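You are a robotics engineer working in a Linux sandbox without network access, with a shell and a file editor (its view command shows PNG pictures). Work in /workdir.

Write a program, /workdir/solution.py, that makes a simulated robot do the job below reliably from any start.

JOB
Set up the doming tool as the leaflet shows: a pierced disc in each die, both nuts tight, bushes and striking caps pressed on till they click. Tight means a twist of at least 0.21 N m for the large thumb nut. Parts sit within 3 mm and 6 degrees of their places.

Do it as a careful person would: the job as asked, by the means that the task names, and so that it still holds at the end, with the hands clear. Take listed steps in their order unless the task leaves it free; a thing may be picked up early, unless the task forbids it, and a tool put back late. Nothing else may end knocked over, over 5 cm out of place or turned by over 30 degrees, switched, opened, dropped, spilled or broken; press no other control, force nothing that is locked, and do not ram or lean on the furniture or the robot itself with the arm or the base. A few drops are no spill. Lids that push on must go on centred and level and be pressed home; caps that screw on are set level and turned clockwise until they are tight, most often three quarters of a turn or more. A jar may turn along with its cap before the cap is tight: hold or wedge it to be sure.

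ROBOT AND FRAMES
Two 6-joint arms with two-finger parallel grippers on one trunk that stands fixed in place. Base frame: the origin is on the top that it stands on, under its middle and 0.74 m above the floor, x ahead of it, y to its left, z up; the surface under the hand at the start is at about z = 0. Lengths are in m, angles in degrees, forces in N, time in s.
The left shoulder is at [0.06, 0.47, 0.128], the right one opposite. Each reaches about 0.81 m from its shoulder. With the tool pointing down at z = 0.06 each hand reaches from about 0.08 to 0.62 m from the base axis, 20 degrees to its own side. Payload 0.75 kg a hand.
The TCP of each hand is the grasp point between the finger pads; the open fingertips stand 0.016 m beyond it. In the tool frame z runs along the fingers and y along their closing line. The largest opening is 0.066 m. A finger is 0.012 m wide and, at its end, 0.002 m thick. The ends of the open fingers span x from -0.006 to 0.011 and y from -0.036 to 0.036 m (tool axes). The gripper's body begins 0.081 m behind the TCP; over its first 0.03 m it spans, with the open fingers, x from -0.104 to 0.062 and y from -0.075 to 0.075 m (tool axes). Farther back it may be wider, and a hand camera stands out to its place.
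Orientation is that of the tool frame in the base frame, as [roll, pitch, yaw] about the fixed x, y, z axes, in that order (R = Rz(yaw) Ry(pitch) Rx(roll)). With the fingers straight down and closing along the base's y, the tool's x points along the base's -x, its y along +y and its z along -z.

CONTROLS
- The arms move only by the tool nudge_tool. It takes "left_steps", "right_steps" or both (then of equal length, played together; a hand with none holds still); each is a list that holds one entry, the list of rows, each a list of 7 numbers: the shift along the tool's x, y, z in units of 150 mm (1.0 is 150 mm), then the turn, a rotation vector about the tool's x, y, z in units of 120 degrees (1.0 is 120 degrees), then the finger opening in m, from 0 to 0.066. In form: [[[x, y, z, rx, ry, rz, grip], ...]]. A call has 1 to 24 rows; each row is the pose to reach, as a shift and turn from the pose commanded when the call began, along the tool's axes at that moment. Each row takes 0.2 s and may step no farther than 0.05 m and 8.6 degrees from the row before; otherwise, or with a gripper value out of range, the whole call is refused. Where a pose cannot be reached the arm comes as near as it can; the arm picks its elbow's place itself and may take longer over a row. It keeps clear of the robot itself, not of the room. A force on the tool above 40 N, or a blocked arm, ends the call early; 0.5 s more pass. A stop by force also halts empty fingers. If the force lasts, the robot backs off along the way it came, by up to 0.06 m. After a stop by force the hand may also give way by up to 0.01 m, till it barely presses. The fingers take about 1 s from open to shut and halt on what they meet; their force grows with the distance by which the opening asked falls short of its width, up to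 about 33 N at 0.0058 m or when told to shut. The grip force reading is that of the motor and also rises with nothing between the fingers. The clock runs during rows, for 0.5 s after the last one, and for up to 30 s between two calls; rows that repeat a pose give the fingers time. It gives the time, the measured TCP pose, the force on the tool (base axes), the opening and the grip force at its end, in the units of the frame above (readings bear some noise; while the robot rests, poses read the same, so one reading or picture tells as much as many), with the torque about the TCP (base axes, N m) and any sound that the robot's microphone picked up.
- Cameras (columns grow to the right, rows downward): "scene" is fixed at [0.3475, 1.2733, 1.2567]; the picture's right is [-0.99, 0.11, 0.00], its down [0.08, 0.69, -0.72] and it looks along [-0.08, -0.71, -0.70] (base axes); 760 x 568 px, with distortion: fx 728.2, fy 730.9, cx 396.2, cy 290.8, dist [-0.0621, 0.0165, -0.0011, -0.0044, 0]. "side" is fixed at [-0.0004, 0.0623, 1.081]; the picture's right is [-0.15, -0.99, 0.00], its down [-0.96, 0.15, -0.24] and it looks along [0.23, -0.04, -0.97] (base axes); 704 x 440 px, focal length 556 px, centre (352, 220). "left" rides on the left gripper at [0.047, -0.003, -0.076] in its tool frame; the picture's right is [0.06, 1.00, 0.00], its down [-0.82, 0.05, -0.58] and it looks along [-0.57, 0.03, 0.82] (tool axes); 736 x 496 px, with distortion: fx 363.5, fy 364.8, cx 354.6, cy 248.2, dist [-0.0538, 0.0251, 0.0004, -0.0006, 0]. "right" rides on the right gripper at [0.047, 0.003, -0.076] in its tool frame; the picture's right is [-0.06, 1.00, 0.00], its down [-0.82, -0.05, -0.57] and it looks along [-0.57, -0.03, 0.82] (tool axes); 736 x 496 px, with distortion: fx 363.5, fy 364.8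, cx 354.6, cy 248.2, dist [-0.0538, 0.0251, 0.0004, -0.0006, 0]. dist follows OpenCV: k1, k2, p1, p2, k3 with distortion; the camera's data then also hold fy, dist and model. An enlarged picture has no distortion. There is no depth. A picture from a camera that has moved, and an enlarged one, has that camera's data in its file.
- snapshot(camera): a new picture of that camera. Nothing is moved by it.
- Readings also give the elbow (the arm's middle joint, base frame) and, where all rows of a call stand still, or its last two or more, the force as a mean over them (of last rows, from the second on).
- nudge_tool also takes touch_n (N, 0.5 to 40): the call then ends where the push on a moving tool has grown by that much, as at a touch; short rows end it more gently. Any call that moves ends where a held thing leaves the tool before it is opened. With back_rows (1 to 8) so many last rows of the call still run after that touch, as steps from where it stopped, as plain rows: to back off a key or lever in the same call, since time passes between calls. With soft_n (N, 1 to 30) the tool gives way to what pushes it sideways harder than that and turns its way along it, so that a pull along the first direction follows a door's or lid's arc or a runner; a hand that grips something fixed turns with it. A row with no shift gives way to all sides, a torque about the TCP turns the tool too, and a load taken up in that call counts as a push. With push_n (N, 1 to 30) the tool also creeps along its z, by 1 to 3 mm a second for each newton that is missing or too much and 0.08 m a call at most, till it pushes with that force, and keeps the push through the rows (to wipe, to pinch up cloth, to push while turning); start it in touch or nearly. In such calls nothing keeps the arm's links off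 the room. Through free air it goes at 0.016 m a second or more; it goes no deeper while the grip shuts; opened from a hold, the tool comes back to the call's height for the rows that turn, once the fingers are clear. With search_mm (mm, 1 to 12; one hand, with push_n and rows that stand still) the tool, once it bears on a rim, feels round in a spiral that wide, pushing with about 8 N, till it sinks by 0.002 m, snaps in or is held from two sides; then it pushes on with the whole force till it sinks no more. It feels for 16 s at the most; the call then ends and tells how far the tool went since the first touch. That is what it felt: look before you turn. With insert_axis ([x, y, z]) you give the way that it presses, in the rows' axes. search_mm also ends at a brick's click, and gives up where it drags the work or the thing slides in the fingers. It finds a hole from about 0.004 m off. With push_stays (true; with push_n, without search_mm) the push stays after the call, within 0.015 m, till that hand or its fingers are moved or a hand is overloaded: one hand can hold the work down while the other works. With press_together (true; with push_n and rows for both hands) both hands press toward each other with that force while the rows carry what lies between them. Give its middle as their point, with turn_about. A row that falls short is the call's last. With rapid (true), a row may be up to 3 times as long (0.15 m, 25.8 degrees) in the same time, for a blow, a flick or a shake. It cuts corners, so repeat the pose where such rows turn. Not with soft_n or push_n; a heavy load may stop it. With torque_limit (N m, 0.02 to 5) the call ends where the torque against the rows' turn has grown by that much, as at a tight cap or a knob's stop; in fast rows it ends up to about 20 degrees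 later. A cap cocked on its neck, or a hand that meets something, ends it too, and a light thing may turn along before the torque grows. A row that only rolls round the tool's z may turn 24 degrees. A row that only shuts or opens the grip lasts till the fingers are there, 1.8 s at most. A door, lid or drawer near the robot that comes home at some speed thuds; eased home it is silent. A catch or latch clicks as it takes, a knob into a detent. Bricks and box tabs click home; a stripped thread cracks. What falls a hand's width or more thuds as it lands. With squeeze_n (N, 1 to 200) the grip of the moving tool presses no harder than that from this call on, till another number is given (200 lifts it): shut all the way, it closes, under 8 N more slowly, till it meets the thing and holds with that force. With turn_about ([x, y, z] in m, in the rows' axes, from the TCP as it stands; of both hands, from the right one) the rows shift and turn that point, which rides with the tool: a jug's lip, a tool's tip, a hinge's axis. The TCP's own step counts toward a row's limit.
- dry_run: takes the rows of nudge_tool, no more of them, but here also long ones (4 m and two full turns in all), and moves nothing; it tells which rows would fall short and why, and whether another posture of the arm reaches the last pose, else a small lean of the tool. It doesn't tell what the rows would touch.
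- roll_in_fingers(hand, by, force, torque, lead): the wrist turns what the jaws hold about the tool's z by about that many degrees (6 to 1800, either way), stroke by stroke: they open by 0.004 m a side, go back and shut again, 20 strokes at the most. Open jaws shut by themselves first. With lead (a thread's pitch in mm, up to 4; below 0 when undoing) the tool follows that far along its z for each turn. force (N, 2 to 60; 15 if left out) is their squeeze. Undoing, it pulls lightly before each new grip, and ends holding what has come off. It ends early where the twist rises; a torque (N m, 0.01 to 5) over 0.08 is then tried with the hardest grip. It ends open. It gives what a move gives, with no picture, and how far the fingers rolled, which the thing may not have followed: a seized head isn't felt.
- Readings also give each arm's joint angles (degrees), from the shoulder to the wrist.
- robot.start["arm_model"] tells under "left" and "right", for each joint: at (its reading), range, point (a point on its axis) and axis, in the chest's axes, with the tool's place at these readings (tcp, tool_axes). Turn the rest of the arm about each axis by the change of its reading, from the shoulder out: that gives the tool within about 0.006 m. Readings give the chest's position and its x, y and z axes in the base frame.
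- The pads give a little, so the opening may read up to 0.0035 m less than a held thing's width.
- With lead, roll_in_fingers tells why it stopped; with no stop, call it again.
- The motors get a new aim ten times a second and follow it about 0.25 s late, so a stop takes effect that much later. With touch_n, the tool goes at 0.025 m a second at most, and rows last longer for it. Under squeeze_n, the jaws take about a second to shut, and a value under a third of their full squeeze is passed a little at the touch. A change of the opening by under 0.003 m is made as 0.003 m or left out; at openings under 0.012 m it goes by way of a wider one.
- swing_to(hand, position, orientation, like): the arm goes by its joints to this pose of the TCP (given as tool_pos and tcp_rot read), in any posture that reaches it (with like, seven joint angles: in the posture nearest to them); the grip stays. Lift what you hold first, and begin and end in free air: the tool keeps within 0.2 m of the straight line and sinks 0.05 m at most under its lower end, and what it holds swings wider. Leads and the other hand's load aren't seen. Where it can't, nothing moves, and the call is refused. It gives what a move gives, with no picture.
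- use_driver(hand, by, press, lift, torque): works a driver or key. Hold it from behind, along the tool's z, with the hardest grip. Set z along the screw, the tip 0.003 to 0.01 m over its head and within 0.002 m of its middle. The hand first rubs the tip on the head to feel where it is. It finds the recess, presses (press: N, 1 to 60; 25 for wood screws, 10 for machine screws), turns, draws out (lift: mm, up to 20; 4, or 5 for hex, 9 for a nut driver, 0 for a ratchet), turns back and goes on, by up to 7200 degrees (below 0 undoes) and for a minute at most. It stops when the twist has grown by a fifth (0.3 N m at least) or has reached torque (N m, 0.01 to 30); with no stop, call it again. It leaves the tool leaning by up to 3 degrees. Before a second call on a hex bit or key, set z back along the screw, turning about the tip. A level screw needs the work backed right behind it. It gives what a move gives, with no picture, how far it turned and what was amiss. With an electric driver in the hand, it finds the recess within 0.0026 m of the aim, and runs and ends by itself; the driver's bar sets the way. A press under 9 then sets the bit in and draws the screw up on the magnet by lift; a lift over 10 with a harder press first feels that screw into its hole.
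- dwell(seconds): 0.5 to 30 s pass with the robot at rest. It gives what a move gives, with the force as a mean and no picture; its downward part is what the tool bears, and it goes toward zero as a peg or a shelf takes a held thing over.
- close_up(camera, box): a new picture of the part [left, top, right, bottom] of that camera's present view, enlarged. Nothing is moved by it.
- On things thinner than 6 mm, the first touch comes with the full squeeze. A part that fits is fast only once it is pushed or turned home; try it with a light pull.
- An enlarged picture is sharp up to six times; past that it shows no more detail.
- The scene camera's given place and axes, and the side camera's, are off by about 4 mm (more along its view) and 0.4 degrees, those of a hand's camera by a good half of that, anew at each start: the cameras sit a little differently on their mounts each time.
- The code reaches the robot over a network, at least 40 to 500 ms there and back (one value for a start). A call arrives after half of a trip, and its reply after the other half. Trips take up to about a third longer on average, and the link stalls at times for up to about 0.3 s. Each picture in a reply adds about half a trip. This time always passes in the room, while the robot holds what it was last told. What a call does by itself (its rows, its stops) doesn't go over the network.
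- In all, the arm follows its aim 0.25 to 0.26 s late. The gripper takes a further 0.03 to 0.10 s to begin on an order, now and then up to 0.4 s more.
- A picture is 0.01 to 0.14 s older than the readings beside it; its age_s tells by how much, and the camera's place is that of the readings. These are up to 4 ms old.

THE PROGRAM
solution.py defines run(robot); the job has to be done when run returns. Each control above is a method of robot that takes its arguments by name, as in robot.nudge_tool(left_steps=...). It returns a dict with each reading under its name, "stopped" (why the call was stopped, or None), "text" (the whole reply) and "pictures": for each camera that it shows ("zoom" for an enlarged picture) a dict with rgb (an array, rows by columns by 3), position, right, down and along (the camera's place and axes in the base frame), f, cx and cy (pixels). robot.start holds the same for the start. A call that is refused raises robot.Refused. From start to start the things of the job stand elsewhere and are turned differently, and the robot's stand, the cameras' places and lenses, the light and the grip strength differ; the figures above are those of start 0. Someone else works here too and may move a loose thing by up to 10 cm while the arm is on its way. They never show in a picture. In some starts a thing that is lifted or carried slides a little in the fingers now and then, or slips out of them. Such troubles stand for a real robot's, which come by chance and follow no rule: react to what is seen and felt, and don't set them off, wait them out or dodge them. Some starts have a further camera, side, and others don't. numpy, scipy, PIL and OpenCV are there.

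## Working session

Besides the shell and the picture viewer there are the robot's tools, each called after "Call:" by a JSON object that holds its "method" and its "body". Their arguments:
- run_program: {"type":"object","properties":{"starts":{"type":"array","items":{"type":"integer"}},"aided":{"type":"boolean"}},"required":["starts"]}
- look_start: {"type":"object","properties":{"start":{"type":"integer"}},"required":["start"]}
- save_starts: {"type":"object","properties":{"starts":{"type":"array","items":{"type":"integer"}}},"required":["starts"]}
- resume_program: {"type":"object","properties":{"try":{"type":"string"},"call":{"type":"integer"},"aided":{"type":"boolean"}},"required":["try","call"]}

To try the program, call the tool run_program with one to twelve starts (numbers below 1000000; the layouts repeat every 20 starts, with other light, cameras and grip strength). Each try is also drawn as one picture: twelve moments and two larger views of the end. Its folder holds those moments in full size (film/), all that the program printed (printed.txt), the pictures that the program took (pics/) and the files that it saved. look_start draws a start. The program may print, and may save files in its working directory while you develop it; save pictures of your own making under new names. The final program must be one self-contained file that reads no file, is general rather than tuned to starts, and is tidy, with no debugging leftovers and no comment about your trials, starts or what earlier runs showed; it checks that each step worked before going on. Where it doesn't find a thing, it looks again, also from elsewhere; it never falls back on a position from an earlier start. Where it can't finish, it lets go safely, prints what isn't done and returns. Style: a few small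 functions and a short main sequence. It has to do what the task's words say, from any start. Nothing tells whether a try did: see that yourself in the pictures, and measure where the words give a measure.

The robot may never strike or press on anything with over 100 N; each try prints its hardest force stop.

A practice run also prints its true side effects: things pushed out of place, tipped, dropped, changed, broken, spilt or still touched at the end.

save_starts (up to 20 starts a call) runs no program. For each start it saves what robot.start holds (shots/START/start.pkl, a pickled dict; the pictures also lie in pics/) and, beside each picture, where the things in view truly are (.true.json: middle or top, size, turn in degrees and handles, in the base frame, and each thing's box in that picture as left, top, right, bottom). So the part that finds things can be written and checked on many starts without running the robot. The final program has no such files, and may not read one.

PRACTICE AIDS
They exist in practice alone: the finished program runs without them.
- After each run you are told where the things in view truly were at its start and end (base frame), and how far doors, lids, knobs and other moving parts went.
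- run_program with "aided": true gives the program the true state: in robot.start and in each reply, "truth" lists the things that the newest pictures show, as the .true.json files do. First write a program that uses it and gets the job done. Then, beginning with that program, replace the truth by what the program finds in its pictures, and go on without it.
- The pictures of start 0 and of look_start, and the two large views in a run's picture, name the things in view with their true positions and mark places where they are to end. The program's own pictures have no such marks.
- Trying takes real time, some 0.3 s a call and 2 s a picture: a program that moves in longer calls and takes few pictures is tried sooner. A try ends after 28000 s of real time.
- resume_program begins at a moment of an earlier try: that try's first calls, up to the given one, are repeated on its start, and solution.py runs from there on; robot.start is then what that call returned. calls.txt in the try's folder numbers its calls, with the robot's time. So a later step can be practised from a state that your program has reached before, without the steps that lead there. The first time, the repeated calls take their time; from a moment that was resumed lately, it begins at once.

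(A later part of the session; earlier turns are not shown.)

```bash
cd /workdir && cat src/85_fasten.py src/90_main.py; cat dev/common.py; cat build.py
```

```text
# ---------------------------------------------------------------- fastening

STROKE = 140 * DEG
NUT_GRIP = np.array([1.2, 0, 20]) * MM
PRESS_TIPS = np.array([6, 0, 16.6]) * MM
PRESS_SPANS = {"bush": 0.044, "cap": 0.012}
DIE_TOP = 47.5


def hover_upright(bench, point, wrist, opening):
    """Bring the hand that best reaches this point over it, fingers straight down, with this wrist angle."""
    def over(arm):
        return pose(hand_axes(arm.inverse(pose(hand_axes(0), point))[0] - wrist), point)

    bench.use(max(bench.arms, key=lambda arm: min(arm.margin(over(arm)), 15 * DEG) + 3 * DEG * (arm is bench.arm)))
    bench.arm.grip = opening
    bench.travel(over(bench.arm))
    return bench.arm


def see_nut(bench, nut):
    seen = close_pose([bench.arm.look()], "nut", [nut.frame], box_of_shifts(3, 1, np.arange(-3, 2)), bench.things(nut),
                      spread(1, 2, 0.5))
    note("check", bench.arm, nut, seen.frame, seen.score)
    if seen.score < 0.65:
        raise Setback("it isn't on its post")
    nut.frame = pose(nut.frame[:3, :3], seen.frame[:3, 3])


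def screw_down(arm, nut, lean_on):
    """One clockwise stroke. Returns the twist that the nut then resists; the fingers end open."""
    arm.settle(nut.frame[:3, 3], NUT_GRIP)
    arm.set_grip(0)
    arm.bear_down(lean_on)
    arm.roll(STROKE - arm.aim[5], 12 * DEG, torque_limit=0.2)
    twists = [0]
    if arm.stopped:
        for _ in range(3):
            arm.roll(3 * DEG)
            twists.append(-arm.tool[:3, 2] @ arm.torque)
    else:
        arm.bear_down(-lean_on)
    note("stroke", arm, nut, None, twists)
    arm.set_grip(open_for("nut"))
    return np.mean(twists[-2:])


def tighten(bench, nut, home):
    """Turn the nut down its post, stroke by stroke, till it sits on the washer and resists a full twist."""
    arm, twist = hover_upright(bench, nut.frame[:3, 3] + 0.04 * Z, -STROKE, open_for("nut")), 0
    for _ in range(14):
        see_nut(bench, nut)
        gap = nut.frame[2, 3] - home[2, 3]
        if twist > 0.38 and gap < 2 * MM:
            return
        twist = screw_down(arm, nut, 3 * (gap > 5 * MM))
        arm.move(aligned_upright(arm.tool, nut.frame[:3, 3] + 0.032 * Z), step=0.012)
        arm.roll(-STROKE - arm.aim[5])
    raise Setback("it doesn't get tight")


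def aligned_upright(tool, point):
    return pose(hand_axes(np.arctan2(tool[1, 0], tool[0, 0]) + np.pi), point)


def touch(arm, place):
    """Set the fingertips down lightly on this place."""
    arm.move(shifted(arm.tool, place + 0.01 * Z - apply(arm.tool, PRESS_TIPS)), step=0.012)
    arm.settle(place + 0.004 * Z, PRESS_TIPS)
    arm.creep(place - 0.002 * Z, PRESS_TIPS, free=False)


def centre_disc(bench, x):
    """Slide a disc that lies on the die's rim into the recess, by closing the fingertips on it from two sides."""
    for wrist in 0, 90 * DEG:
        arm = hover_upright(bench, bench.place(x, DIE_TOP + 40)[:3, 3], wrist, 0.054)
        bench.see_assembly([arm.look()])
        touch(arm, bench.place(x, DIE_TOP)[:3, 3])
        arm.set_grip(0.041)
        arm.set_grip(0.054)
        arm.move(shifted(arm.tool, 0.04 * Z), step=0.015)


def press(bench, part, home):
    """Press the part home with the fingertips till it clicks, or till it is home under the hardest press."""
    top = (part.shape.height - 0.0005) * Z
    arm = hover_upright(bench, part.frame[:3, 3] + top + 0.04 * Z, 0, PRESS_SPANS[part.kind])
    follow(bench, arm.look(), part)
    touch(arm, part.frame[:3, 3] + top)
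    for _ in range(9):
        note("press", arm, None, part.frame[:3, 3] + top, PRESS_TIPS)
        if clicked(bench) or norm(arm.force) > 32:
            break
        arm.bear_down(4)
    gap = apply(arm.tool, PRESS_TIPS)[2] - home[2, 3] - top[2]
    pressed_hard = arm.force[2] > 28 and gap < 1.2 * MM
    arm.move(shifted(arm.tool, 0.04 * Z), step=0.015)
    if not clicked(bench) and not pressed_hard:
        raise Setback("it hasn't clicked")


def clicked(bench):
    return any(word in arm.heard for arm in bench.arms for word in ("snap", "click"))
# ---------------------------------------------------------------- the job

# In the leaflet's order. In mm on the bolster: the seats' x; the height of the part's foot where it enters and where it
# is let go; how much higher it may be let go; the height at which it then sits; how much farther fastening takes it.
Step = namedtuple("Step", "kind xs entry release leeway seat travel fasten", defaults=(0, None))
STEPS = [Step("die", (36, -36), 23.5, 17.5, 3.5, 17.5),
         Step("disc", (36, -36), 51.2, 51.2, 3.5, 45.8),
         Step("sleeve", (98, -98), 91, 17.5, 12, 17.5),
         Step("plate", (0,), 91, 59.7, 4.5, 59.7),
         Step("washer", (98, -98), 91, 76, 6, 69.7),
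         Step("nut", (98, -98), 91, 80.7, 5, 80.7, 7, tighten),
         Step("bush", (36, -36), 69.7, 61.3, 4, 61.3, 1, press),
         Step("punch", (36, -36), 82, 46.4, 8, 46.4),
         Step("cap", (36, -36), 116.1, 111, 3.5, 109.5, 1.5, press)]


def find_one(bench, kind):
    """The loose parts of this kind, after searching the table strip by strip if none is known."""
    left, right = (board.frame[1, 3] for board in bench.fixed[:2])
    for share in 0.5, 0, 1, 0.25, 0.75, -0.25, 1.25, None:
        parts = [part for part in bench.loose if part.kind == kind]
        if parts or share is None:
            return parts
        bench.search(bench.look_again(left + share * (right - left)))


def carry(bench, step, x):
    """Take a part one leg toward its seat. Returns the part once it sits there."""
    seat, rise = bench.place(x, step.release), (step.entry - step.release + 12) * MM
    legs = [plan(bench, part, seat, rise) for part in find_one(bench, step.kind)]
    leg = min(legs, key=lambda each: each.cost, default=Leg())
    note("leg", leg.arm, leg, seat)
    if not leg.arm:
        bench.loose = [part for part in bench.loose if part.kind != step.kind]
        raise Setback("no part was found that the fingers can take")
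    pick(bench, leg)
    if leg.goal is not seat:
        return set_down(bench, leg.goal)
    for arm in bench.arms:
        arm.heard = ""
    insert(bench, step, x)
    release(bench)
    part = check_seat(bench, [bench.arm.look()], step, x) or inspect_seat(bench, step, x)
    if not part:
        raise Setback("it doesn't sit in its seat")
    return part


def inspect_seat(bench, step, x):
    """Look at a seat closely from two sides. Returns the part if it sits there; notes one that is caught askew."""
    over = bench.place(x, step.entry + 30)[:3, 3] + SHAPES[step.kind].height * Z
    for nudges_left in 3, 2, 1, 0:
        pictures = [hover_upright(bench, over, wrist * DEG, WIDE_OPEN).look() for wrist in (-60, 60)]
        part = check_seat(bench, pictures, step, x)
        askew = not part and find_askew(bench, pictures, step, x)
        if not (nudges_left and askew and askew.kind == "disc" and askew.lowest < (DIE_TOP + 3) * MM):
            break
        centre_disc(bench, x)
    bench.loose += [askew] if askew else []
    return part


def free_hand(bench):
    """Leave on the table what the hand still holds, upright if it can be; or else just open the hand."""
    arm, part, options = bench.arm, bench.held, []
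    if bench.hand_is_full():
        for place in resting_places(bench, part, part.kind not in FLAT):
            as_held = pose(hand_axes(arm.inverse(place)[0]), place[:3, 3]) @ inv(bench.grasp)
            for goal in place, shifted(as_held, (0.002 - Thing(part.kind, as_held).lowest) * Z):
                cost = best_stance(bench, arm, part, raised(bench, goal), bench.grasp, 0.03)[0] - 5 * goal[2, 2]
                options.append((cost + 8 * (np.sin(2 * tilt(goal)) > 0.02), goal))
        set_down(bench, min(options, key=lambda pair: pair[0])[1])
    else:
        release(bench)


def recover(bench, step, x):
    """Take stock about the place where the hand met trouble. Returns the part if it sits in its seat after all."""
    y = bench.arm.tool[1, 3]
    free_hand(bench)
    pictures = bench.look_again(y)
    bench.forget_moved(pictures)
    bench.search(pictures)
    return bench.missing(step.kind) and inspect_seat(bench, step, x)


def install(bench, step, x):
    """Seat and fasten one part, taking stock and trying anew after each setback."""
    part, trouble = None, None
    for _ in range(12):
        try:
            part = recover(bench, step, x) if trouble else None
            trouble, part = None, part or carry(bench, step, x)
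            if part and step.fasten:
                step.fasten(bench, part, bench.place(x, step.seat - step.travel))
                part.frame = bench.place(x, step.seat - step.travel)
            if part:
                return
        except Setback as setback:
            print(f"{step.kind}: {setback}")
            bench.assembly = [thing for thing in bench.assembly if thing is not part]
            trouble = setback
    raise Setback(f"gave up on a {step.kind}")


def withdraw(bench):
    """Let go of what the hand holds and take it clear of the work."""
    for action in free_hand, release:
        with suppress(Setback):
            if bench.held:
                action(bench)
    with suppress(Setback):
        bench.park()


def run(robot):
    bench = Bench(robot)
    to_do = [(step, x) for step in STEPS for x in step.xs]
    try:
        bench.survey()
        while to_do:
            install(bench, *to_do[0])
            to_do.pop(0)
    except (Setback, robot.Refused) as reason:
        print(f"Stopped: {reason}. Not done:", ", ".join(step.kind for step, _ in to_do))
    withdraw(bench)
import pickle, time, os, json, sys, traceback
np.set_printoptions(precision=1, suppress=True, linewidth=200)
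_log=open('log.txt','w',buffering=1); _print=print
_moves=open('moves.txt','w',buffering=1)
def print(*a,_raw=0,**k): _print(*a,**k) if _raw else _print(*a,file=_log,**k)
class Spy:
    def __init__(s, robot, n=0): s.r=robot; s.n=n; s.start=robot.start; s.Refused=robot.Refused; s.last=None; s.t=0
    def __getattr__(s, k):
        f=getattr(s.r,k)
        def g(**kw):
            if s.n>DEV.get('limit',1700) and not DEV.get('over'): DEV['over']=1; raise s.Refused('dev call limit')
            s.n+=1; r=f(**kw); s.last=r; s.t=r.get('t',s.t)
            if r.get('stopped') and 'torque grew' not in r['stopped']:
                d=DEV['bench'].arm.side; print('   STOP',s.n,k,r['stopped'][:70],r[d+'_tool_pos'],r[d+'_ft_force'],r[d+'_joint angles'])
                s.n+=1; cv2.imwrite('o%04d_stop.jpg'%s.n,s.r.snapshot(camera='scene')['pictures']['scene']['rgb'][...,::-1])
            if k=='nudge_tool' and DEV['bench']:
                d=DEV['bench'].arm.side; print(s.n,len(kw[d+'_steps'][0]),r[d+'_tool_pos'],r[d+'_tcp_rot'],r[d+'_ft_force'],r[d+'_joint angles'],r[d+'_opening'],file=_moves,_raw=1)
            if r.get('heard'): print('   HEARD',s.n,r['heard'])
            if k=='snapshot': DEV['rgb']=r['pictures'][kw['camera']]['rgb']; DEV['truth']=r.get('truth')
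            return r
        return g
DEV=dict(pic=None,k=0,bench=None,spy=None,truth=None,all=[])
_look=Arm.look
def look(self):
    p=DEV['pic']=_look(self); DEV['drawn']=None; p.rgb=DEV['rgb']; p.n=DEV['spy'].n; dump(DEV['bench'],'s%04d.pkl'%p.n); DEV['all']=DEV['all'][-13:]+[p]; return p
Arm.look=look
def overlay(things, tag, p=None):
    if p is not None and p is not DEV['pic']: DEV['pic']=p; DEV['drawn']=None
    p=DEV['pic']
    if DEV['drawn'] is None:
        DEV['drawn']=(255*(p.rgb/255.)**.7).astype(np.uint8); DEV['drawn']=cv2.resize(DEV['drawn'],None,fx=2,fy=2,interpolation=cv2.INTER_CUBIC); DEV['name']='o%04d_%s.jpg'%(p.n,tag)
    o=DEV['drawn']
    for t,others,col in things:
        P,_=p.outline(t.shape,t.frame,others)
        if len(P):
            for u,v in (p.pixels(apply(inv(p.camera)@t.frame,P))+.5)*2-.5: cv2.circle(o,(int(u*16),int(v*16)),16,col,-1,cv2.LINE_AA,4)
    cv2.imwrite(DEV['name'],o[...,::-1],[1,80])
def f1(v): return '['+' '.join('%.1f'%x for x in v)+']'
def diff(a,b): return '%s%s'%(f1((b[:3,3]-a[:3,3])/MM),f1(turn_vector(b[:3,:3]@a[:3,:3].T)/DEG))
def note(what, arm, part, frame=None, score=None):
    b=DEV['bench']; head=' %4d %4.0fs %s %s %s'%(DEV['spy'].n,DEV['spy'].t,arm.side[0] if arm else '-',getattr(part,'kind',''),what)
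    if what in('seat','check'):
        print(head,diff(part.frame,frame),'%.2f'%score); overlay([(Thing(part.kind,frame),b.things(part),(0,255,0))],what+part.kind)
    elif what=='hand':
        g=inv(arm.tool)@frame; g0=inv(b.grasp); print(head,diff(g0,g),'%.2f %.2f'%tuple(r.score for r in score),'SLID' if frame is score[1].frame else ''); overlay([(Thing(part.kind,frame),[],(0,255,0))],what+part.kind)
    elif what=='assembly':
        print(head,diff(part.frame,frame),'%.2f'%score); T=[Thing(t.kind,frame@inv(part.frame)@t.frame) for t in b.assembly]
        overlay([(t,[u for u in T if u is not t]+b.loose+[b.held]*bool(b.held),(255,0,255)) for t in T],what)
    elif what=='grip': print(head,'open %.1f'%(arm.opening/MM),f1((arm.tool[:3,3]-part.frame[:3,3])/MM))
    elif what in('lower','press','lowered'):
        DEV['low']=DEV.get('low','')+' %s%.0f'%(f1((apply(arm.tool,score)-frame)/MM),arm.force[2])
        if what!='lower': print(head,DEV.pop('low'),'%.1f'%(arm.opening/MM))
    elif what=='stroke': print(head,f1((arm.tool[:3,3]-part.frame[:3,3])/MM),round(arm.joints[5]/DEG),f1(np.array(score[1:])*100))
    elif what=='leg':
        if arm: print(head,part.part.kind,f1(part.part.middle/MM),'lean %.0f'%(np.arccos(np.clip(part.frame[2,2],-1,1))/DEG),'tool %.0f pitch %.0f cost %.1f'%(tilt(part.tool)/DEG,tilt(inv(part.frame)@part.tool)/DEG,part.cost),'' if part.goal is frame else 'STAGE '+f1(part.goal[:3,3]/MM)+f1(part.goal[:3,2]))
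    elif what=='found':
        print(head,' '.join('%s%s%s%.2f'%(t.kind[:3],(t.middle/MM).round().astype(int).tolist(),'T%.0f:'%(np.arccos(np.clip(t.frame[2,2],-1,1))/DEG) if t.frame[2,2]<.997 else '',getattr(t,'score',0)) for t in b.loose).replace(', ',','),'MISSING %s'%list(filter(b.missing,PARTS)) if list(filter(b.missing,PARTS)) else '')
        for p in DEV['all'][-(14 if DEV['spy'].n<45 else 6):]: overlay([(t,[],(0,255,0)) for t in b.loose],'found',p)
def save(b,tag):
    dump(b,'ck%04d.pkl'%DEV['spy'].n); print('== checkpoint',DEV['spy'].n,tag,time.strftime('%X'))
def dump(b,name):
    st=dict(held=b.held and (b.held.kind,b.held.frame),grasp=b.grasp,truth=DEV['truth'],arms=[{k:v for k,v in a.__dict__.items() if k!='robot'} for a in b.arms],active=b.arms.index(b.arm),done=DEV['done'],**{k:[(t.kind,t.frame) for t in getattr(b,k)] for k in('fixed','loose','assembly')})
    pickle.dump(st,open(name,'wb'))
def begin(robot):
    cfg=json.load(open('/workdir/dev/resume.json')) if robot.start.get('t',0)>0 else None
    spy=DEV['spy']=Spy(robot,cfg['call'] if cfg else 0); DEV['done']=0
    if not cfg:
        b=DEV['bench']=Bench(spy); b.survey(); save(b,'survey'); return b
    f='/workdir/runs/%s/ck%04d.pkl'%(cfg['try'],cfg['call']); st=pickle.load(open(f if os.path.exists(f) else f.replace('/ck','/s'),'rb')); b=DEV['bench']=Bench.__new__(Bench); b.arms=[]; b.held=b.grasp=None; b.tried=[]; DEV['done']=st['done']
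    for d in st['arms']: a=Arm.__new__(Arm); a.__dict__=d; a.robot=spy; b.arms.append(a)
    b.arm=b.arms[st['active']]
    for k in('fixed','loose','assembly'): setattr(b,k,[Thing(*t) for t in st[k]])
    return b
def run(robot):
    b=begin(robot); todo=[(step,x) for step in STEPS for x in step.xs]
    lim=json.load(open('/workdir/dev/resume.json')).get('upto',99)
    try:
        while DEV['done']<min(len(todo),lim):
            install(b,*todo[DEV['done']]); DEV['done']+=1; save(b,todo[DEV['done']-1][0].kind)
        print('DONE')
    except (Setback,robot.Refused) as e: print('GAVE UP',e)
    withdraw(b)
import sys,glob
parts=[open(f).read().rstrip('\n') for f in sorted(glob.glob('/workdir/src/*.py'))]
text='\n\n\n'.join(parts)+'\n'
open('/workdir/core.py','w').write(text)
for h in sys.argv[1:]:
    if h!='final': text+='\n\n'+open('/workdir/dev/common.py').read()+'\n'+open(f'/workdir/dev/{h}.py').read()
if sys.argv[1:]: open('/workdir/solution.py','w').write(text)
```

```bash
cd /workdir && cat t8.py; python3 t8.py 2>&1 | tail -90; cat seg.sh lg.sh; ls runs | tail -30
```

```text
from inhand import *
for d in sorted(glob.glob('runs/03[025]*')+glob.glob('runs/040*')+glob.glob('runs/03[69]*')):
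    if not os.path.exists(d+'/moves.txt'): continue
    mv={int(l.split()[0]):l for l in open(d+'/moves.txt')}; kind=None
    for l in open(d+'/log.txt'):
        w=l.split()
        if len(w)>4 and w[4]=='hand': kind=w[3]; nh=int(w[0])
        if ('lowered' in l or 'left the tool' in l and 'STOP' in l) and kind=='washer':
            n=int(w[0] if 'lowered' in l else w[1]); st=pickle.load(open(f'{d}/s{nh:04d}.pkl','rb'))
            if not st['held']: continue
            g=inv(st['grasp']); c=apply(g,2*MM*Z)/MM
            O=[float(mv[k].split()[-1])*1000 for k in range(nh,n+1) if k in mv]
            E=np.array([list(map(float,x.split())) for x in re.findall(r'\[([^\]]*)\]',l)]) if 'lowered' in l else np.zeros((1,3))
            print(d[5:8],d[14:],n,'x %.1f depth %.1f pitch %.0f'%(c[0],16-c[2],np.arctan2(g[0,2],-g[2,2])/DEG),'open %.1f -> %.1f'%(O[0],O[-1]),'xy',np.hypot(E[:,0],E[:,1]).round(1)[:4],'LEFT' if 'STOP' in l else '')
032 1 264 x 3.4 depth 5.1 pitch -0 open 23.1 -> 22.9 xy [1.1 1.5 0.7 1.2] 
032 1 287 x 3.0 depth 3.6 pitch -31 open 22.5 -> 22.5 xy [0.4 0.7 0.8 0.6] 
032 13 274 x 6.6 depth 7.8 pitch 21 open 23.0 -> 23.0 xy [0.3 0.4 0.3 0.4] 
032 13 295 x 3.2 depth 4.4 pitch -0 open 23.2 -> 23.2 xy [0.6 0.7] 
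032 13 318 x 4.2 depth -0.1 pitch -0 open 22.4 -> 22.4 xy [0.4 0.8 0.4 0.5] 
032 2 383 x 2.7 depth 4.0 pitch -10 open 23.1 -> 23.1 xy [0.7 0.7 0.7 1.6] 
032 2 407 x 2.8 depth 4.8 pitch 20 open 23.5 -> 23.5 xy [0.5 2.3 0.4 0.4] 
032 3 269 x 1.0 depth 5.0 pitch -11 open 22.5 -> 22.5 xy [0.1 0.4 0.3 0.3] 
032 3 295 x 2.9 depth 4.3 pitch -21 open 23.5 -> 23.5 xy [0.7 0.4 0.9 0.9] 
035 10 243 x 3.1 depth 4.4 pitch -11 open 23.0 -> 23.0 xy [0.4 0.1 1.1 0.3] 
035 10 295 x 4.4 depth 5.4 pitch -10 open 22.5 -> 22.5 xy [0.3 0.6 0.7 0.5] 
035 11 257 x 1.0 depth 1.8 pitch -1 open 23.2 -> 22.6 xy [0.5 1.6 1.3 2.4] 
035 11 279 x 0.2 depth 5.2 pitch -30 open 23.3 -> 23.3 xy [0.7 0.3 0.6 0.4] 
035 3 413 x -0.8 depth 5.0 pitch -9 open 22.5 -> 22.5 xy [0.5 0.8 0.7 1.9] 
035 3 441 x 3.6 depth 3.8 pitch -21 open 23.5 -> 23.5 xy [0.4 0.6 0.4 0.9] 
035 4 274 x 4.5 depth 5.4 pitch 10 open 23.4 -> 22.4 xy [1.2 0.7 1.  1.1] 
035 4 299 x 3.9 depth 3.4 pitch 16 open 22.4 -> 22.4 xy [0.4 0.9 0.6 1.5] 
035 6 366 x 3.2 depth 6.6 pitch -1 open 23.1 -> 23.1 xy [0.2 0.5 0.4 0.6] 
035 6 392 x 6.6 depth 7.3 pitch 20 open 23.4 -> 23.4 xy [0.4 1.  0.9 0.4] 
035 7 209 x 2.3 depth 5.2 pitch -0 open 22.6 -> 22.6 xy [0.5 0.6 0.2 0.2] 
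035 7 233 x 1.9 depth 5.0 pitch -30 open 23.7 -> 23.3 xy [0.5 0.6 1.4 1.3] 
035 8 224 x 4.5 depth 4.7 pitch -6 open 22.5 -> 22.5 xy [0.2 0.5 0.5] 
035 8 250 x 3.4 depth 4.4 pitch 20 open 23.2 -> 23.2 xy [0.4 0.1 0.4 0.1] 
035 9 264 x 1.9 depth 3.9 pitch -0 open 23.2 -> 23.2 xy [0.4 0.1 0.  0.5] 
035 9 286 x 0.3 depth -0.6 pitch 2 open 23.5 -> 19.7 xy [0.5 1.4 0.8 0.9] 
036 9 333 x 6.0 depth 1.7 pitch 0 open 22.4 -> 22.4 xy [0.6 0.4 0.9 0.8] 
039 7 355 x 3.5 depth 8.3 pitch -10 open 22.6 -> 22.6 xy [1.2 0.4 0.9] 
039 7 373 x 3.0 depth 7.4 pitch -20 open 22.6 -> 22.6 xy [0.6 0.9] 
039 7 429 x 2.2 depth 1.8 pitch -1 open 22.6 -> 22.6 xy [0.4 0.4 0.7 0.7] 
039 7 444 x 1.8 depth 0.9 pitch -16 open 22.6 -> 22.6 xy [0.4 0.6 0.8 0.9] 
040 29 259 x 3.9 depth 6.2 pitch -0 open 23.1 -> 23.1 xy [0.1 0.4 0.4 0.2] 
040 29 282 x 2.7 depth 6.5 pitch -1 open 23.1 -> 23.1 xy [0.6 0.6 0.4 0.4] 
040 32 231 x 3.1 depth 8.4 pitch -0 open 23.0 -> 23.2 xy [0.3 0.7 0.4 0.6] 
040 32 257 x 3.1 depth 7.7 pitch -41 open 23.4 -> 20.6 xy [0.1 1.  1.5 2.1] 
040 34 217 x 1.2 depth 6.5 pitch -1 open 23.3 -> 22.7 xy [0.6 1.6 1.6 2. ] 
040 34 240 x 3.6 depth 7.7 pitch -0 open 23.1 -> 23.1 xy [0.3 0.6 0.5 0.6] 
040 35 237 x 1.6 depth 7.0 pitch -20 open 23.4 -> 23.4 xy [0.6 1.  1.2] 
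040 35 267 x 3.8 depth 8.1 pitch 20 open 23.0 -> 20.3 xy [0.9 1.8 2.  2.1] 
040 35 322 x 2.1 depth 7.2 pitch 10 open 22.6 -> 22.6 xy [0.2 0.4 0.6 0.8] 
040 36 223 x 3.2 depth 7.0 pitch -0 open 22.9 -> 22.9 xy [0.4 0.5 0.4 0.5] 
040 36 246 x 3.2 depth 7.5 pitch -30 open 22.6 -> 22.6 xy [0.1 0.9 0.7 0.6] 
040 37 235 x 1.2 depth 6.6 pitch -10 open 23.2 -> 23.2 xy [0.4 0.4 0.4 0. ] 
040 37 260 x 4.0 depth 7.5 pitch -31 open 23.5 -> 23.5 xy [1.3 0.6 0.  0.2] 
040 38 241 x 3.1 depth 6.4 pitch -0 open 22.5 -> 22.5 xy [0.1 0.8 0.2 0.6] 
040 38 269 x 4.1 depth 8.9 pitch 20 open 22.2 -> 19.8 xy [2.  1.4 3.2 3.1] 
040 38 358 x 4.6 depth 1.0 pitch -0 open 22.5 -> 22.5 xy [1.3 1.1 0.7] 
040 39 250 x 2.6 depth 7.2 pitch -20 open 22.8 -> 9.9 xy [0.5 0.9 1.4 1. ] 
040 39 311 x 3.4 depth 7.1 pitch -20 open 22.4 -> 19.4 xy [0.] LEFT
040 39 402 x 2.6 depth 5.0 pitch -21 open 23.6 -> 23.2 xy [0.] LEFT
#!/bin/bash
# seg.sh RUN a b [w]
awk -v a=$2 -v b=$3 '{if($1+0>0)n=$1+0} n>=a && n<=b' /workdir/runs/$1/log.txt | grep -v -E "checkpoint" | sed -E 's/ +[0-9]+s / /; s/bolster assembly/asm/; s/(found ).*MISSING/\1MISSING/' | cut -c1-${4:-200}
#!/bin/bash
# lg.sh RUN : short logs
for d in /workdir/runs/$1_*; do echo "--- $(basename $d) $(tail -n 2 $d/printed.txt 2>/dev/null | cut -c1-200 | tr '\n' ' ')"; grep -v -E " (check|hand|assembly|grip|stroke|lowered|press|leg|seat) |checkpoint|HEARD" $d/log.txt | sed -E 's/found .*MISSING/found MISSING/; s/found [a-z]{3}\[.*/found/' | cut -c1-${2:-170}; echo "snaps $(grep -c snap $d/log.txt) lowerings $(grep -c lowered $d/log.txt) stagings $(grep -c STAGE $d/log.txt) slid $(grep -c SLID $d/log.txt)"; done
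030_start13
030_start2
030_start5
031_start0
032_start1
032_start13
032_start2
032_start3
033_start3
034_start13
035_start10
035_start11
035_start3
035_start4
035_start6
035_start7
035_start8
035_start9
036_start9
037_start7
038_start7
039_start7
040_start29
040_start32
040_start34
040_start35
040_start36
040_start37
040_start38
040_start39
```

```bash
cd /workdir && grep -n "washer" runs/040_start39/log.txt | cut -c1-260 | head -70
```

```text
87: 229  362s l  leg washer [289.3 151.6 21.6] lean 0 tool 20 pitch 20 cost 0.9 
88: 234  372s l washer check [-1.9 1.3 0.6][-0.2 -0.3 0.0] 1.05
89: 238  378s l washer grip open 22.8 [0.9 0.8 9.9]
90: 242  384s l washer hand [-1.6 0.3 -0.1][-0.1 -0.3 0.0] 1.04 1.05 
92: 244  385s l washer hand [-0.1 0.2 0.0][-0.1 0.0 0.0] 1.04 1.02 
96: 254  396s l washer seat [1.3 -2.8 -0.1][0.1 -0.2 -0.0] 0.45
98: 262  414s r washer seat [3.5 3.4 -0.8][-0.0 -0.2 -0.0] 0.35
99: 262  414s r washer seat [4.2 2.4 -1.3][-27.9 -24.5 0.4] 0.47
100:washer: it doesn't sit in its seat
102: 280  447s l  found bus[357,-401,21]1.35 bus[347,-272,18]T24:1.33 cap[237,-289,18]1.38 cap[239,-379,17]1.32 nut[232,96,16]1.25 nut[227,231,15]1.18 pun[420,-238,39]1.41 pun[421,-407,47]1.36 was[290,267,22]1.47 MISSING ['washer']
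104: 289  472s r washer seat [3.7 3.4 -0.8][0.1 -0.1 -0.0] 0.33
105: 289  472s r washer seat [5.4 -9.0 6.3][-3.0 25.4 -0.4] 0.55
106: 289  472s l  leg washer [289.8 266.7 21.5] lean 0 tool 20 pitch 20 cost 0.9 
107: 294  483s l washer check [-0.4 2.1 0.0][-0.2 0.2 0.0] 1.18
108: 298  489s l washer grip open 22.4 [-1.2 -0.8 10.8]
109: 302  495s l washer hand [-0.2 0.4 -0.2][-0.0 0.3 0.0] 0.95 1.00 
111: 304  497s l washer hand [-0.8 -0.2 0.1][-0.0 0.1 0.0] 1.00 0.98 
114:washer: stopped in row 3 (left hand): the held thing left the tool; the commanded pose is now the measured one
116: 328  532s l  found bus[357,-401,21]1.35 bus[347,-272,18]T24:1.33 cap[237,-289,18]1.38 cap[239,-379,17]1.32 nut[232,96,16]1.25 nut[227,231,15]1.18 pun[420,-238,39]1.41 pun[421,-407,47]1.36 was[362,67,7]1.13 MISSING ['washer']
118: 337  562s r washer seat [3.7 3.3 -1.5][0.1 -0.1 -0.0] 0.34
119: 337  562s r washer seat [3.7 -5.3 0.2][21.1 -15.6 0.6] 0.44
120: 337  562s r  leg washer [362.0 66.8 7.2] lean 0 tool 10 pitch 10 cost 11.2 
121: 340  569s r washer check [-0.2 -2.1 0.7][0.2 0.0 -0.0] 0.81
122:washer: something is in the fingers' way
124: 364  609s l  found bus[357,-401,21]1.35 bus[347,-272,18]T24:1.33 cap[237,-289,18]1.38 cap[239,-379,17]1.32 nut[232,96,16]1.25 nut[227,231,15]1.18 pun[420,-238,39]1.41 pun[421,-407,47]1.36 was[361,65,6]T24:1.22 MISSING ['washer']
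126: 373  636s r washer seat [3.8 3.0 -1.1][0.2 -0.2 -0.0] 0.35
127: 373  636s r washer seat [4.1 -5.6 0.1][19.5 -22.4 0.4] 0.45
128: 373  636s l  leg washer [361.3 65.5 6.3] lean 24 tool 4 pitch 20 cost 9.0 
129: 378  648s l washer check [-0.8 0.4 -0.2][2.2 -0.8 -0.7] 1.01
130: 385  658s l washer grip open 23.6 [2.4 -5.8 12.5]
131: 389  664s l washer hand [0.2 0.6 -0.1][0.0 0.5 -0.0] 1.02 1.02 
133: 391  665s l washer hand [-0.2 -0.2 -0.0][0.0 0.4 -0.0] 1.01 1.02 
136:washer: stopped in row 2 (left hand): the held thing left the tool; the commanded pose is now the measured one
138: 419  705s l  found bus[357,-401,21]1.35 bus[347,-272,18]T24:1.33 cap[237,-289,18]1.38 cap[239,-379,17]1.32 nut[232,96,16]1.25 nut[227,231,15]1.18 pun[420,-238,39]1.41 pun[421,-407,47]1.36 MISSING ['washer']
140: 428  733s r washer seat [3.6 3.6 -1.3][0.0 -0.0 -0.0] 0.29
141: 428  733s r washer seat [-3.8 4.8 3.1][-25.8 24.9 -0.1] 0.45
143: 441  756s r  found bus[357,-401,21]1.35 bus[347,-272,18]T24:1.33 cap[237,-289,18]1.38 cap[239,-379,17]1.32 nut[232,96,16]1.25 nut[227,231,15]1.18 pun[420,-238,39]1.41 pun[421,-407,47]1.36 MISSING ['washer']
144: 457  793s l  found bus[357,-401,21]1.35 bus[347,-272,18]T24:1.33 cap[237,-289,18]1.38 cap[239,-379,17]1.32 nut[232,96,16]1.25 nut[227,231,15]1.18 pun[420,-238,39]1.41 pun[421,-407,47]1.36 MISSING ['washer']
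145: 473  830s r  found bus[357,-401,21]1.35 bus[347,-272,18]T24:1.33 cap[237,-289,18]1.38 cap[239,-379,17]1.32 nut[232,96,16]1.25 nut[227,231,15]1.18 pun[420,-238,39]1.41 pun[421,-407,47]1.36 was[432,86,8]T45:0.94 MISSING ['washer']
146: 473  830s l  leg washer [431.9 85.7 8.5] lean 45 tool 16 pitch 50 cost 12.4 
147: 478  848s l washer check [6.5 5.4 -0.1][-0.1 0.2 0.3] 0.28
148:washer: it isn't where it should be
150: 494  873s l  found bus[357,-401,21]1.35 bus[347,-272,18]T24:1.33 cap[237,-289,18]1.38 cap[239,-379,17]1.32 nut[232,96,16]1.25 nut[227,231,15]1.18 pun[420,-238,39]1.41 pun[421,-407,47]1.36 MISSING ['washer']
152: 503  899s r washer seat [3.6 3.6 -1.4][0.2 -0.2 -0.0] 0.32
153: 503  899s r washer seat [-3.8 4.8 3.2][-25.3 25.4 0.0] 0.46
155: 516  921s r  found bus[357,-401,21]1.35 bus[347,-272,18]T24:1.33 cap[237,-289,18]1.38 cap[239,-379,17]1.32 nut[232,96,16]1.25 nut[227,231,15]1.18 pun[420,-238,39]1.41 pun[421,-407,47]1.36 MISSING ['washer']
156: 532  959s l  found bus[357,-401,21]1.35 bus[347,-272,18]T24:1.33 cap[237,-289,18]1.38 cap[239,-379,17]1.32 nut[232,96,16]1.25 nut[227,231,15]1.18 pun[420,-238,39]1.41 pun[421,-407,47]1.36 MISSING ['washer']
157: 548  996s r  found bus[357,-401,21]1.35 bus[347,-272,18]T24:1.33 cap[237,-289,18]1.38 cap[239,-379,17]1.32 nut[232,96,16]1.25 nut[227,231,15]1.18 pun[420,-238,39]1.41 pun[421,-407,47]1.36 was[429,87,7]T68:0.90 MISSING ['washer']
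158:washer: no part was found that the fingers can take
159: 564 1026s r  found bus[357,-401,21]1.35 bus[347,-272,18]T24:1.33 cap[237,-289,18]1.38 cap[239,-379,17]1.32 nut[232,96,16]1.25 nut[227,231,15]1.18 pun[420,-238,39]1.41 pun[421,-407,47]1.36 MISSING ['washer']
161: 571 1047s r washer seat [3.7 3.5 -1.5][0.2 -0.3 -0.0] 0.30
162: 571 1047s r washer seat [-3.6 4.8 3.1][-24.1 25.5 0.2] 0.45
164: 584 1069s r  found bus[357,-401,21]1.35 bus[347,-272,18]T24:1.33 cap[237,-289,18]1.38 cap[239,-379,17]1.32 nut[232,96,16]1.25 nut[227,231,15]1.18 pun[420,-238,39]1.41 pun[421,-407,47]1.36 MISSING ['washer']
165: 600 1106s l  found bus[357,-401,21]1.35 bus[347,-272,18]T24:1.33 cap[237,-289,18]1.38 cap[239,-379,17]1.32 nut[232,96,16]1.25 nut[227,231,15]1.18 pun[420,-238,39]1.41 pun[421,-407,47]1.36 MISSING ['washer']
166: 616 1141s r  found bus[357,-401,21]1.35 bus[347,-272,18]T24:1.33 cap[237,-289,18]1.38 cap[239,-379,17]1.32 nut[232,96,16]1.25 nut[227,231,15]1.18 pun[420,-238,39]1.41 pun[421,-407,47]1.36 was[429,86,7]T68:0.93 MISSING ['washer']
167:washer: no part was found that the fingers can take
168: 632 1173s r  found bus[357,-401,21]1.35 bus[347,-272,18]T24:1.33 cap[237,-289,18]1.38 cap[239,-379,17]1.32 nut[232,96,16]1.25 nut[227,231,15]1.18 pun[420,-238,39]1.41 pun[421,-407,47]1.36 MISSING ['washer']
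170: 639 1195s r washer seat [3.7 3.5 -1.8][0.1 -0.2 -0.0] 0.32
171: 639 1195s r washer seat [-3.8 5.1 2.9][-22.8 25.1 0.3] 0.45
173: 652 1217s r  found bus[357,-401,21]1.35 bus[347,-272,18]T24:1.33 cap[237,-289,18]1.38 cap[239,-379,17]1.32 nut[232,96,16]1.25 nut[227,231,15]1.18 pun[420,-238,39]1.41 pun[421,-407,47]1.36 MISSING ['washer']
174: 668 1259s l  found bus[357,-401,21]1.35 bus[347,-272,18]T24:1.33 cap[237,-289,18]1.38 cap[239,-379,17]1.32 nut[232,96,16]1.25 nut[227,231,15]1.18 pun[420,-238,39]1.41 pun[421,-407,47]1.36 MISSING ['washer']
175: 684 1295s r  found bus[357,-401,21]1.35 bus[347,-272,18]T24:1.33 cap[237,-289,18]1.38 cap[239,-379,17]1.32 nut[232,96,16]1.25 nut[227,231,15]1.18 pun[420,-238,39]1.41 pun[421,-407,47]1.36 was[430,86,7]T68:0.92 MISSING ['washer']
176:washer: no part was found that the fingers can take
177: 700 1327s r  found bus[357,-401,21]1.35 bus[347,-272,18]T24:1.33 cap[237,-289,18]1.38 cap[239,-379,17]1.32 nut[232,96,16]1.25 nut[227,231,15]1.18 pun[420,-238,39]1.41 pun[421,-407,47]1.36 MISSING ['washer']
179: 707 1351s r washer seat [3.8 3.3 -1.2][0.1 -0.3 -0.0] 0.29
180: 707 1351s r washer seat [-3.8 4.8 3.1][-24.3 25.1 0.1] 0.44
182: 720 1373s r  found bus[357,-401,21]1.35 bus[347,-272,18]T24:1.33 cap[237,-289,18]1.38 cap[239,-379,17]1.32 nut[232,96,16]1.25 nut[227,231,15]1.18 pun[420,-238,39]1.41 pun[421,-407,47]1.36 MISSING ['washer']
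183: 736 1411s l  found bus[357,-401,21]1.35 bus[347,-272,18]T24:1.33 cap[237,-289,18]1.38 cap[239,-379,17]1.32 nut[232,96,16]1.25 nut[227,231,15]1.18 pun[420,-238,39]1.41 pun[421,-407,47]1.36 MISSING ['washer']
184: 752 1451s r  found bus[357,-401,21]1.35 bus[347,-272,18]T24:1.33 cap[237,-289,18]1.38 cap[239,-379,17]1.32 nut[232,96,16]1.25 nut[227,231,15]1.18 pun[420,-238,39]1.41 pun[421,-407,47]1.36 was[431,89,6]T68:0.95 MISSING ['washer']
185:washer: no part was found that the fingers can take
```

```bash
cd /workdir && ./seg.sh 040_start39 225 262 300; sed -n '/^24[0-9] \|^25[0-2] /p' runs/040_start39/moves.txt | cut -c1-200; cat m2.py | head -30; python3 m2.py 040_start39:242,244,254,258 -c2 -w900
```

```text
 225 r  lowered  [-0.1 0.7 32.6]0 [0.5 -0.5 29.3]1 [0.2 -0.8 25.8]2 [-0.6 -1.1 9.8]2 [-0.7 0.4 1.3]5 [-0.7 0.4 1.3]6 57.4
 229 r asm [0.3 -0.2 0.1][-0.0 0.0 0.0] 0.58
 229 r plate seat [-1.3 0.1 1.2][-0.2 0.2 -0.4] 1.28
 229 l  leg washer [289.3 151.6 21.6] lean 0 tool 20 pitch 20 cost 0.9 
 234 l washer check [-1.9 1.3 0.6][-0.2 -0.3 0.0] 1.05
 238 l washer grip open 22.8 [0.9 0.8 9.9]
 242 l washer hand [-1.6 0.3 -0.1][-0.1 -0.3 0.0] 1.04 1.05 
 242 l asm [-2.0 1.9 0.2][0.0 -0.0 -0.1] 0.65
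 244 l washer hand [-0.1 0.2 0.0][-0.1 0.0 0.0] 1.04 1.02 
 244 l asm [-0.1 -0.2 -0.3][0.0 -0.0 -0.1] 0.65
 250 l  lowered  [-0.2 0.5 15.5]-0 [0.3 -0.8 13.4]4 [0.8 -1.1 9.0]5 [1.0 -0.1 0.5]3 [2.0 -0.0 0.5]6 9.9
 254 l asm [0.5 0.0 0.1][0.0 -0.0 -0.2] 0.71
 254 l washer seat [1.3 -2.8 -0.1][0.1 -0.2 -0.0] 0.45
 262 r asm [0.5 -1.1 1.0][0.0 -0.0 -0.0] 0.55
 262 r washer seat [3.5 3.4 -0.8][-0.0 -0.2 -0.0] 0.35
 262 r washer seat [4.2 2.4 -1.3][-27.9 -24.5 0.4] 0.47
washer: it doesn't sit in its seat
240 12 [0.4028, -0.0263, 0.1291] [-176.1, 19.8, 118.5] [-11.4, 13.9, -4.8] [53.1, 39.9, 0.0, 50.7, 7.1, 70.5, -10.4] 0.0228
241 2 [0.4024, -0.0268, 0.1171] [-176.2, 19.7, 118.4] [2.2, -2.3, 4.0] [53.3, 40.0, 0.0, 52.8, 7.1, 68.4, -10.6] 0.0228
243 3 [0.3979, -0.0231, 0.1093] [-176.4, 19.2, 118.3] [7.6, -11.4, -0.9] [53.5, 39.1, 0.0, 55.8, 6.8, 66.7, -10.6] 0.0228
245 2 [0.398, -0.0242, 0.1069] [-176.3, 19.6, 118.3] [1.1, -2.0, 3.7] [53.5, 39.1, 0.0, 56.4, 7.0, 65.8, -10.7] 0.0228
246 2 [0.3981, -0.024, 0.103] [-176.3, 19.3, 118.3] [-4.9, 6.1, -0.5] [53.5, 39.4, 0.0, 56.5, 7.0, 65.7, -10.7] 0.0228
247 2 [0.3986, -0.0252, 0.1008] [-176.3, 19.6, 118.4] [0.7, -1.5, 4.0] [53.5, 39.5, 0.0, 56.8, 7.0, 64.9, -10.7] 0.0228
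248 3 [0.3992, -0.0254, 0.0964] [-176.6, 19.8, 118.2] [6.4, -6.1, 5.4] [53.5, 39.6, 0.0, 57.5, 6.9, 64.0, -10.9] 0.0224
249 4 [0.3994, -0.0243, 0.0879] [-176.6, 19.8, 118.3] [-2.5, 5.6, 2.8] [53.5, 39.8, 0.0, 58.9, 7.0, 62.4, -11.1] 0.0194
250 2 [0.4005, -0.0242, 0.0879] [-176.3, 20.0, 118.5] [4.2, -2.1, 5.9] [53.3, 39.8, 0.0, 58.9, 7.3, 62.2, -11.2] 0.0099
251 2 [0.4004, -0.0243, 0.0879] [-176.3, 20.1, 118.4] [5.8, -6.1, 8.4] [53.3, 39.7, 0.0, 59.0, 7.4, 62.1, -11.4] 0.0095
252 1 [0.3983, -0.0261, 0.0877] [-176.4, 20.1, 118.2] [-0.2, 0.4, 2.7] [53.6, 39.7, 0.0, 59.1, 7.2, 62.0, -11.2] 0.0217
import sys,glob,cv2,numpy as np
# m2.py run:call ... : montage of overlays across runs
F=[]
for a in sys.argv[1:]:
    if ':' in a:
        run,ns=a.split(':'); run=glob.glob(f'/workdir/runs/{run}')[0]
        for n in ns.split(','): F+=glob.glob(f'{run}/o{int(n):04d}_*.jpg')[:1]
w=int(([a[2:] for a in sys.argv if a.startswith('-w')] or [500])[0]); cols=int(([a[2:] for a in sys.argv if a.startswith('-c')] or [3])[0]); z='-f' not in sys.argv
O=[]
for f in F:
    o=cv2.imread(f)
    if z: o=o[:640,256:1216]
    o=cv2.resize(o,(w,w*2//3),interpolation=cv2.INTER_AREA); cv2.putText(o,f.split('/')[-2][-7:]+' '+f.split('/')[-1][1:-4],(5,16),0,0.5,(0,255,255),1,cv2.LINE_AA); O.append(o)
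while len(O)%cols: O.append(np.zeros_like(O[0]))
cv2.imwrite('/workdir/v/a.png',np.vstack([np.hstack(O[i:i+cols]) for i in range(0,len(O),cols)])); print(len(F))
3
```

View /workdir/v/a.png

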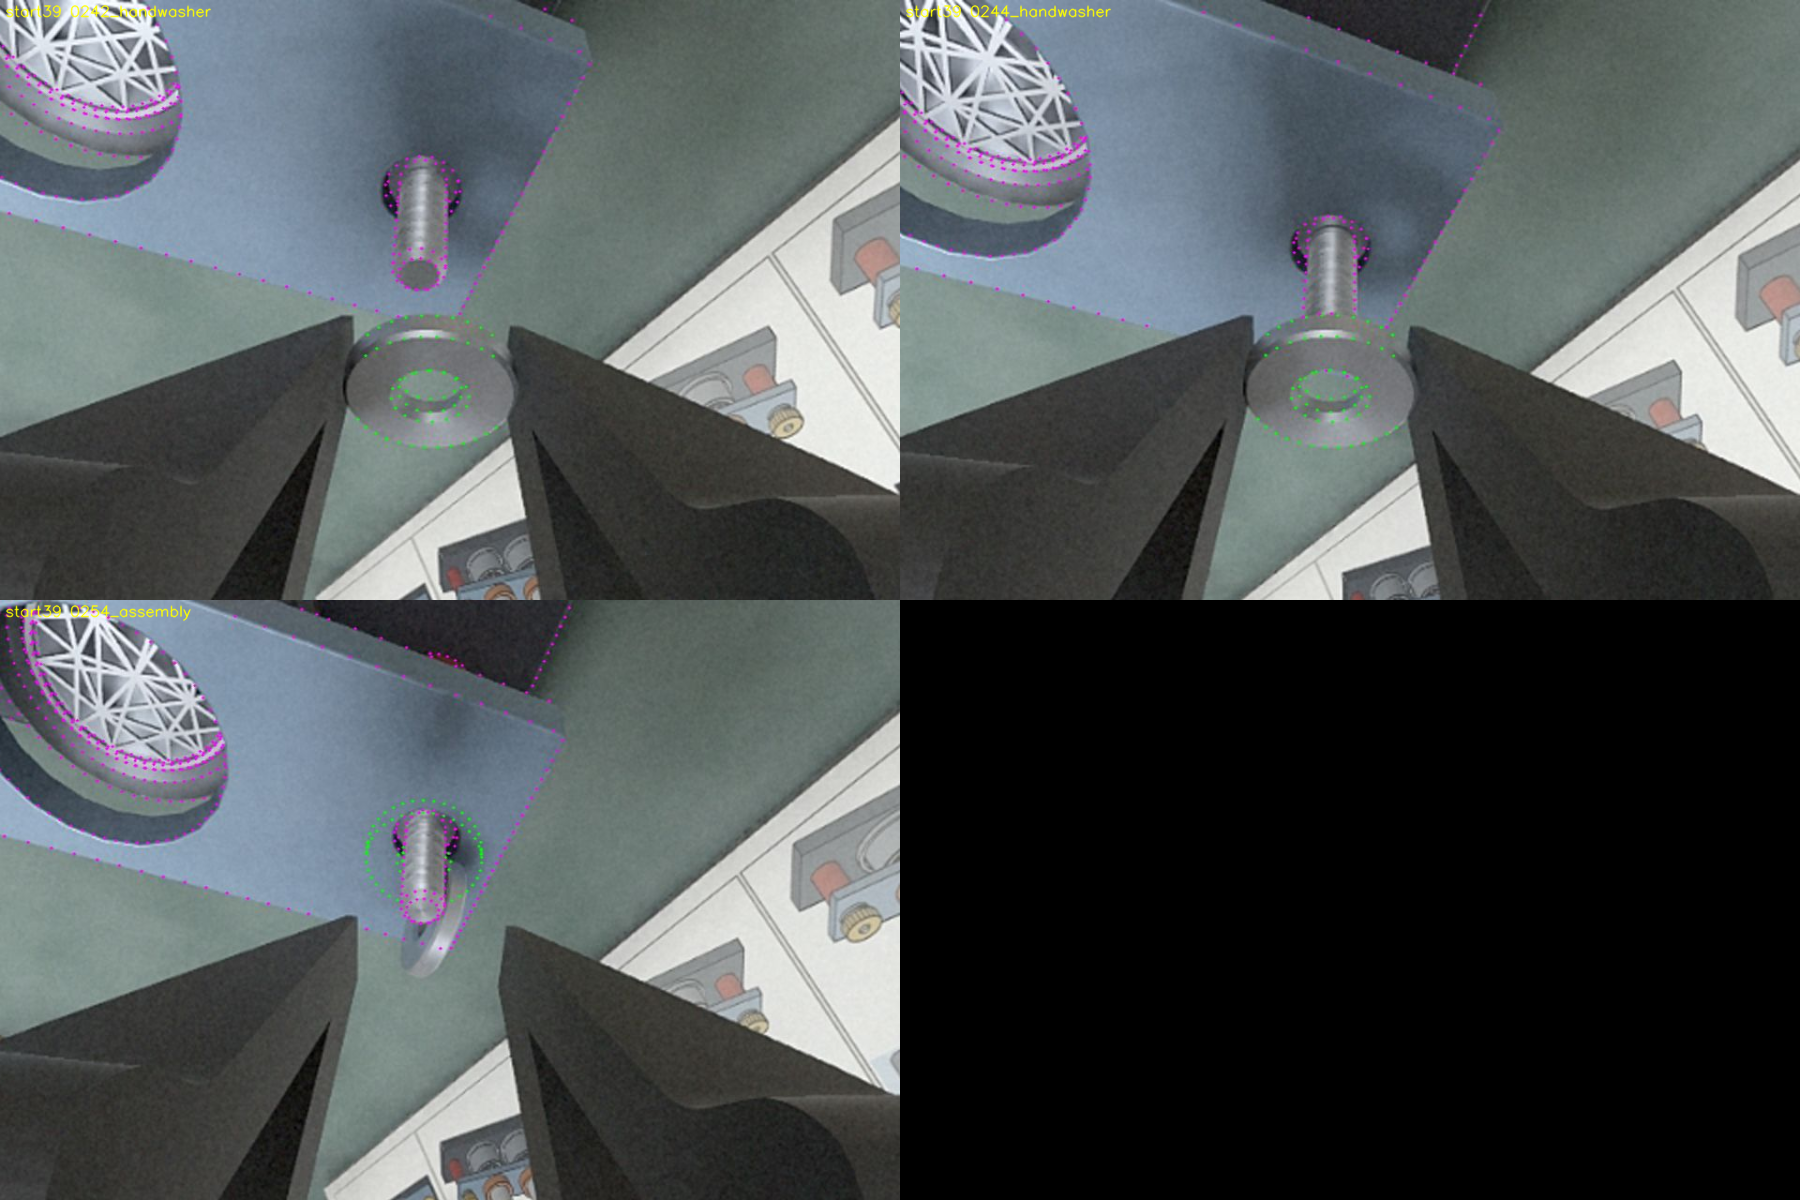

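```bash
cd /workdir && cat inhand.py; python3 inhand.py '040_*' washer 2>&1 | tail -50
```

```text
from rp import *
import core,sys
core.note=lambda *a,**k:None
NAME={v:k for k,v in KIND.items()}
def cases(pat,kinds):
    for d in sorted(glob.glob(f'runs/{pat}')):
        run=os.path.basename(d)
        for l in open(d+'/log.txt'):
            w=l.split()
            if len(w)>4 and w[4]=='hand' and w[3] in kinds: yield run,int(w[0]),w[3],l
def load(run,n):
    st=pickle.load(open(f'runs/{run}/s{n:04d}.pkl','rb')); b=bench_of(st); p=picture(run,n,b); return st,b,p
def true_err(st,b,p):
    T=st['truth']; held=b.held
    c=[np.array(t['centre']) for t in T if t['name']==NAME[held.kind]]
    bol=[t for t in T if t['name']=='die bolster']
    if not c or not bol: return None
    c=min(c,key=lambda c:norm(c-held.middle))
    if norm(c-held.middle)>0.02: return None
    # offset of my world near here: from seated neighbours, else bolster
    offs=[]
    for t in b.assembly:
        if t.kind in('die','sleeve','bush') :
            tc=[np.array(x['centre']) for x in T if x['name']==NAME[t.kind]]
            if tc:
                tc=min(tc,key=lambda c:norm(c-t.middle))
                if norm(tc-t.middle)<0.015: offs.append((norm((t.middle-held.middle)[:2]),t.middle-tc))
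    off=min(offs,key=lambda o:o[0]) if offs else (1,0)
    if off[0]>0.02: off=(0,b.assembly[0].middle-np.array(bol[0]['centre']))
    return (held.middle-c-off[1])

def evaluate(pat,kinds,show=True,keep=None):
  E={}; prev=None
  for run,n,kind,l in cases(pat,kinds):
    st,b,p=load(run,n)
    log=open(f'runs/{run}/log.txt').read().split('\n'); grip=max(int(x.split()[0]) for x in log if ' grip ' in x and int(x.split()[0])<n)
    if prev and prev[0]==(run,grip):
        spin=np.arctan2(b.grasp[1,1],b.grasp[0,1])-np.arctan2(prev[1][1,1],prev[1][0,1]); b.grasp=prev[1]; prev[2]+=1
    else: prev=[(run,grip),None,0]
    g0=prev[1]=b.grasp
    if prev[2]>4: continue
    try: see_in_hand(b,p)
    except Setback: continue
    prev[1]=b.grasp
    if norm((b.held.middle-b.assembly[0].middle)[:2])>0.115: continue
    b.see_assembly([p]); e=true_err(st,b,p)
    if e is None: continue
    if kind=='punch': e=e-2.4*MM*Z
    R=b.arm.tool[:3,:3]; h=unit(np.cross(R[:,1],Z)); h*=np.sign(h@R[:,0]); e=np.array([e@h,e@R[:,1],e[2]])/MM
    tt=min((t for t in st['truth'] if t['name']==NAME[kind]),key=lambda t:norm(t['centre']-b.held.middle))['tilt']; te=tilt(b.held.frame)/DEG-min(tt,180-tt)
    E.setdefault(kind,[]).append(np.r_[e,te])
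    if keep is not None: keep.append((run,n,b,p,e))
    if show and (norm(e[:2])>2.2 or abs(e[2])>3 or abs(te)>3): print(run[1:3]+run[9:],n,b.arm.side[0],kind,'err',e.round(1),'%.0f'%te,'tool %.0f'%(tilt(b.arm.tool)/DEG),'foot',(inv(b.grasp)[:3,3]/MM).round(1),'moved',((inv(b.grasp)-inv(g0))[:3,3]/MM).round(1))
  for k,e in E.items(): e=np.array(e); print(k,len(e),'median',np.median(e,0).round(2),'mad',(1.48*np.median(abs(e-np.median(e,0)),0)).round(2),'rms',np.sqrt((e**2).mean(0)).round(2))
if __name__=='__main__': evaluate(sys.argv[1],sys.argv[2].split(','))
4029 276 l washer err [ 1.6 -0.3  3. ] -1 tool 0 foot [ 2.3  0.2 11.2] moved [-0.2  0.1  0.1]
4035 314 r washer err [ 0.7 -0.4  2.2] -15 tool 10 foot [ 2.  -0.  10.7] moved [-1.6 -0.   0.1]
4035 316 r washer err [ 0.3 -0.1  2.2] -14 tool 10 foot [ 2.  -0.  10.8] moved [0.1 0.  0.1]
washer 38 median [ 0.07 -0.1   0.72 -0.52] mad [1.2  0.5  0.94 0.89] rms [1.04 0.58 1.25 3.31]
```

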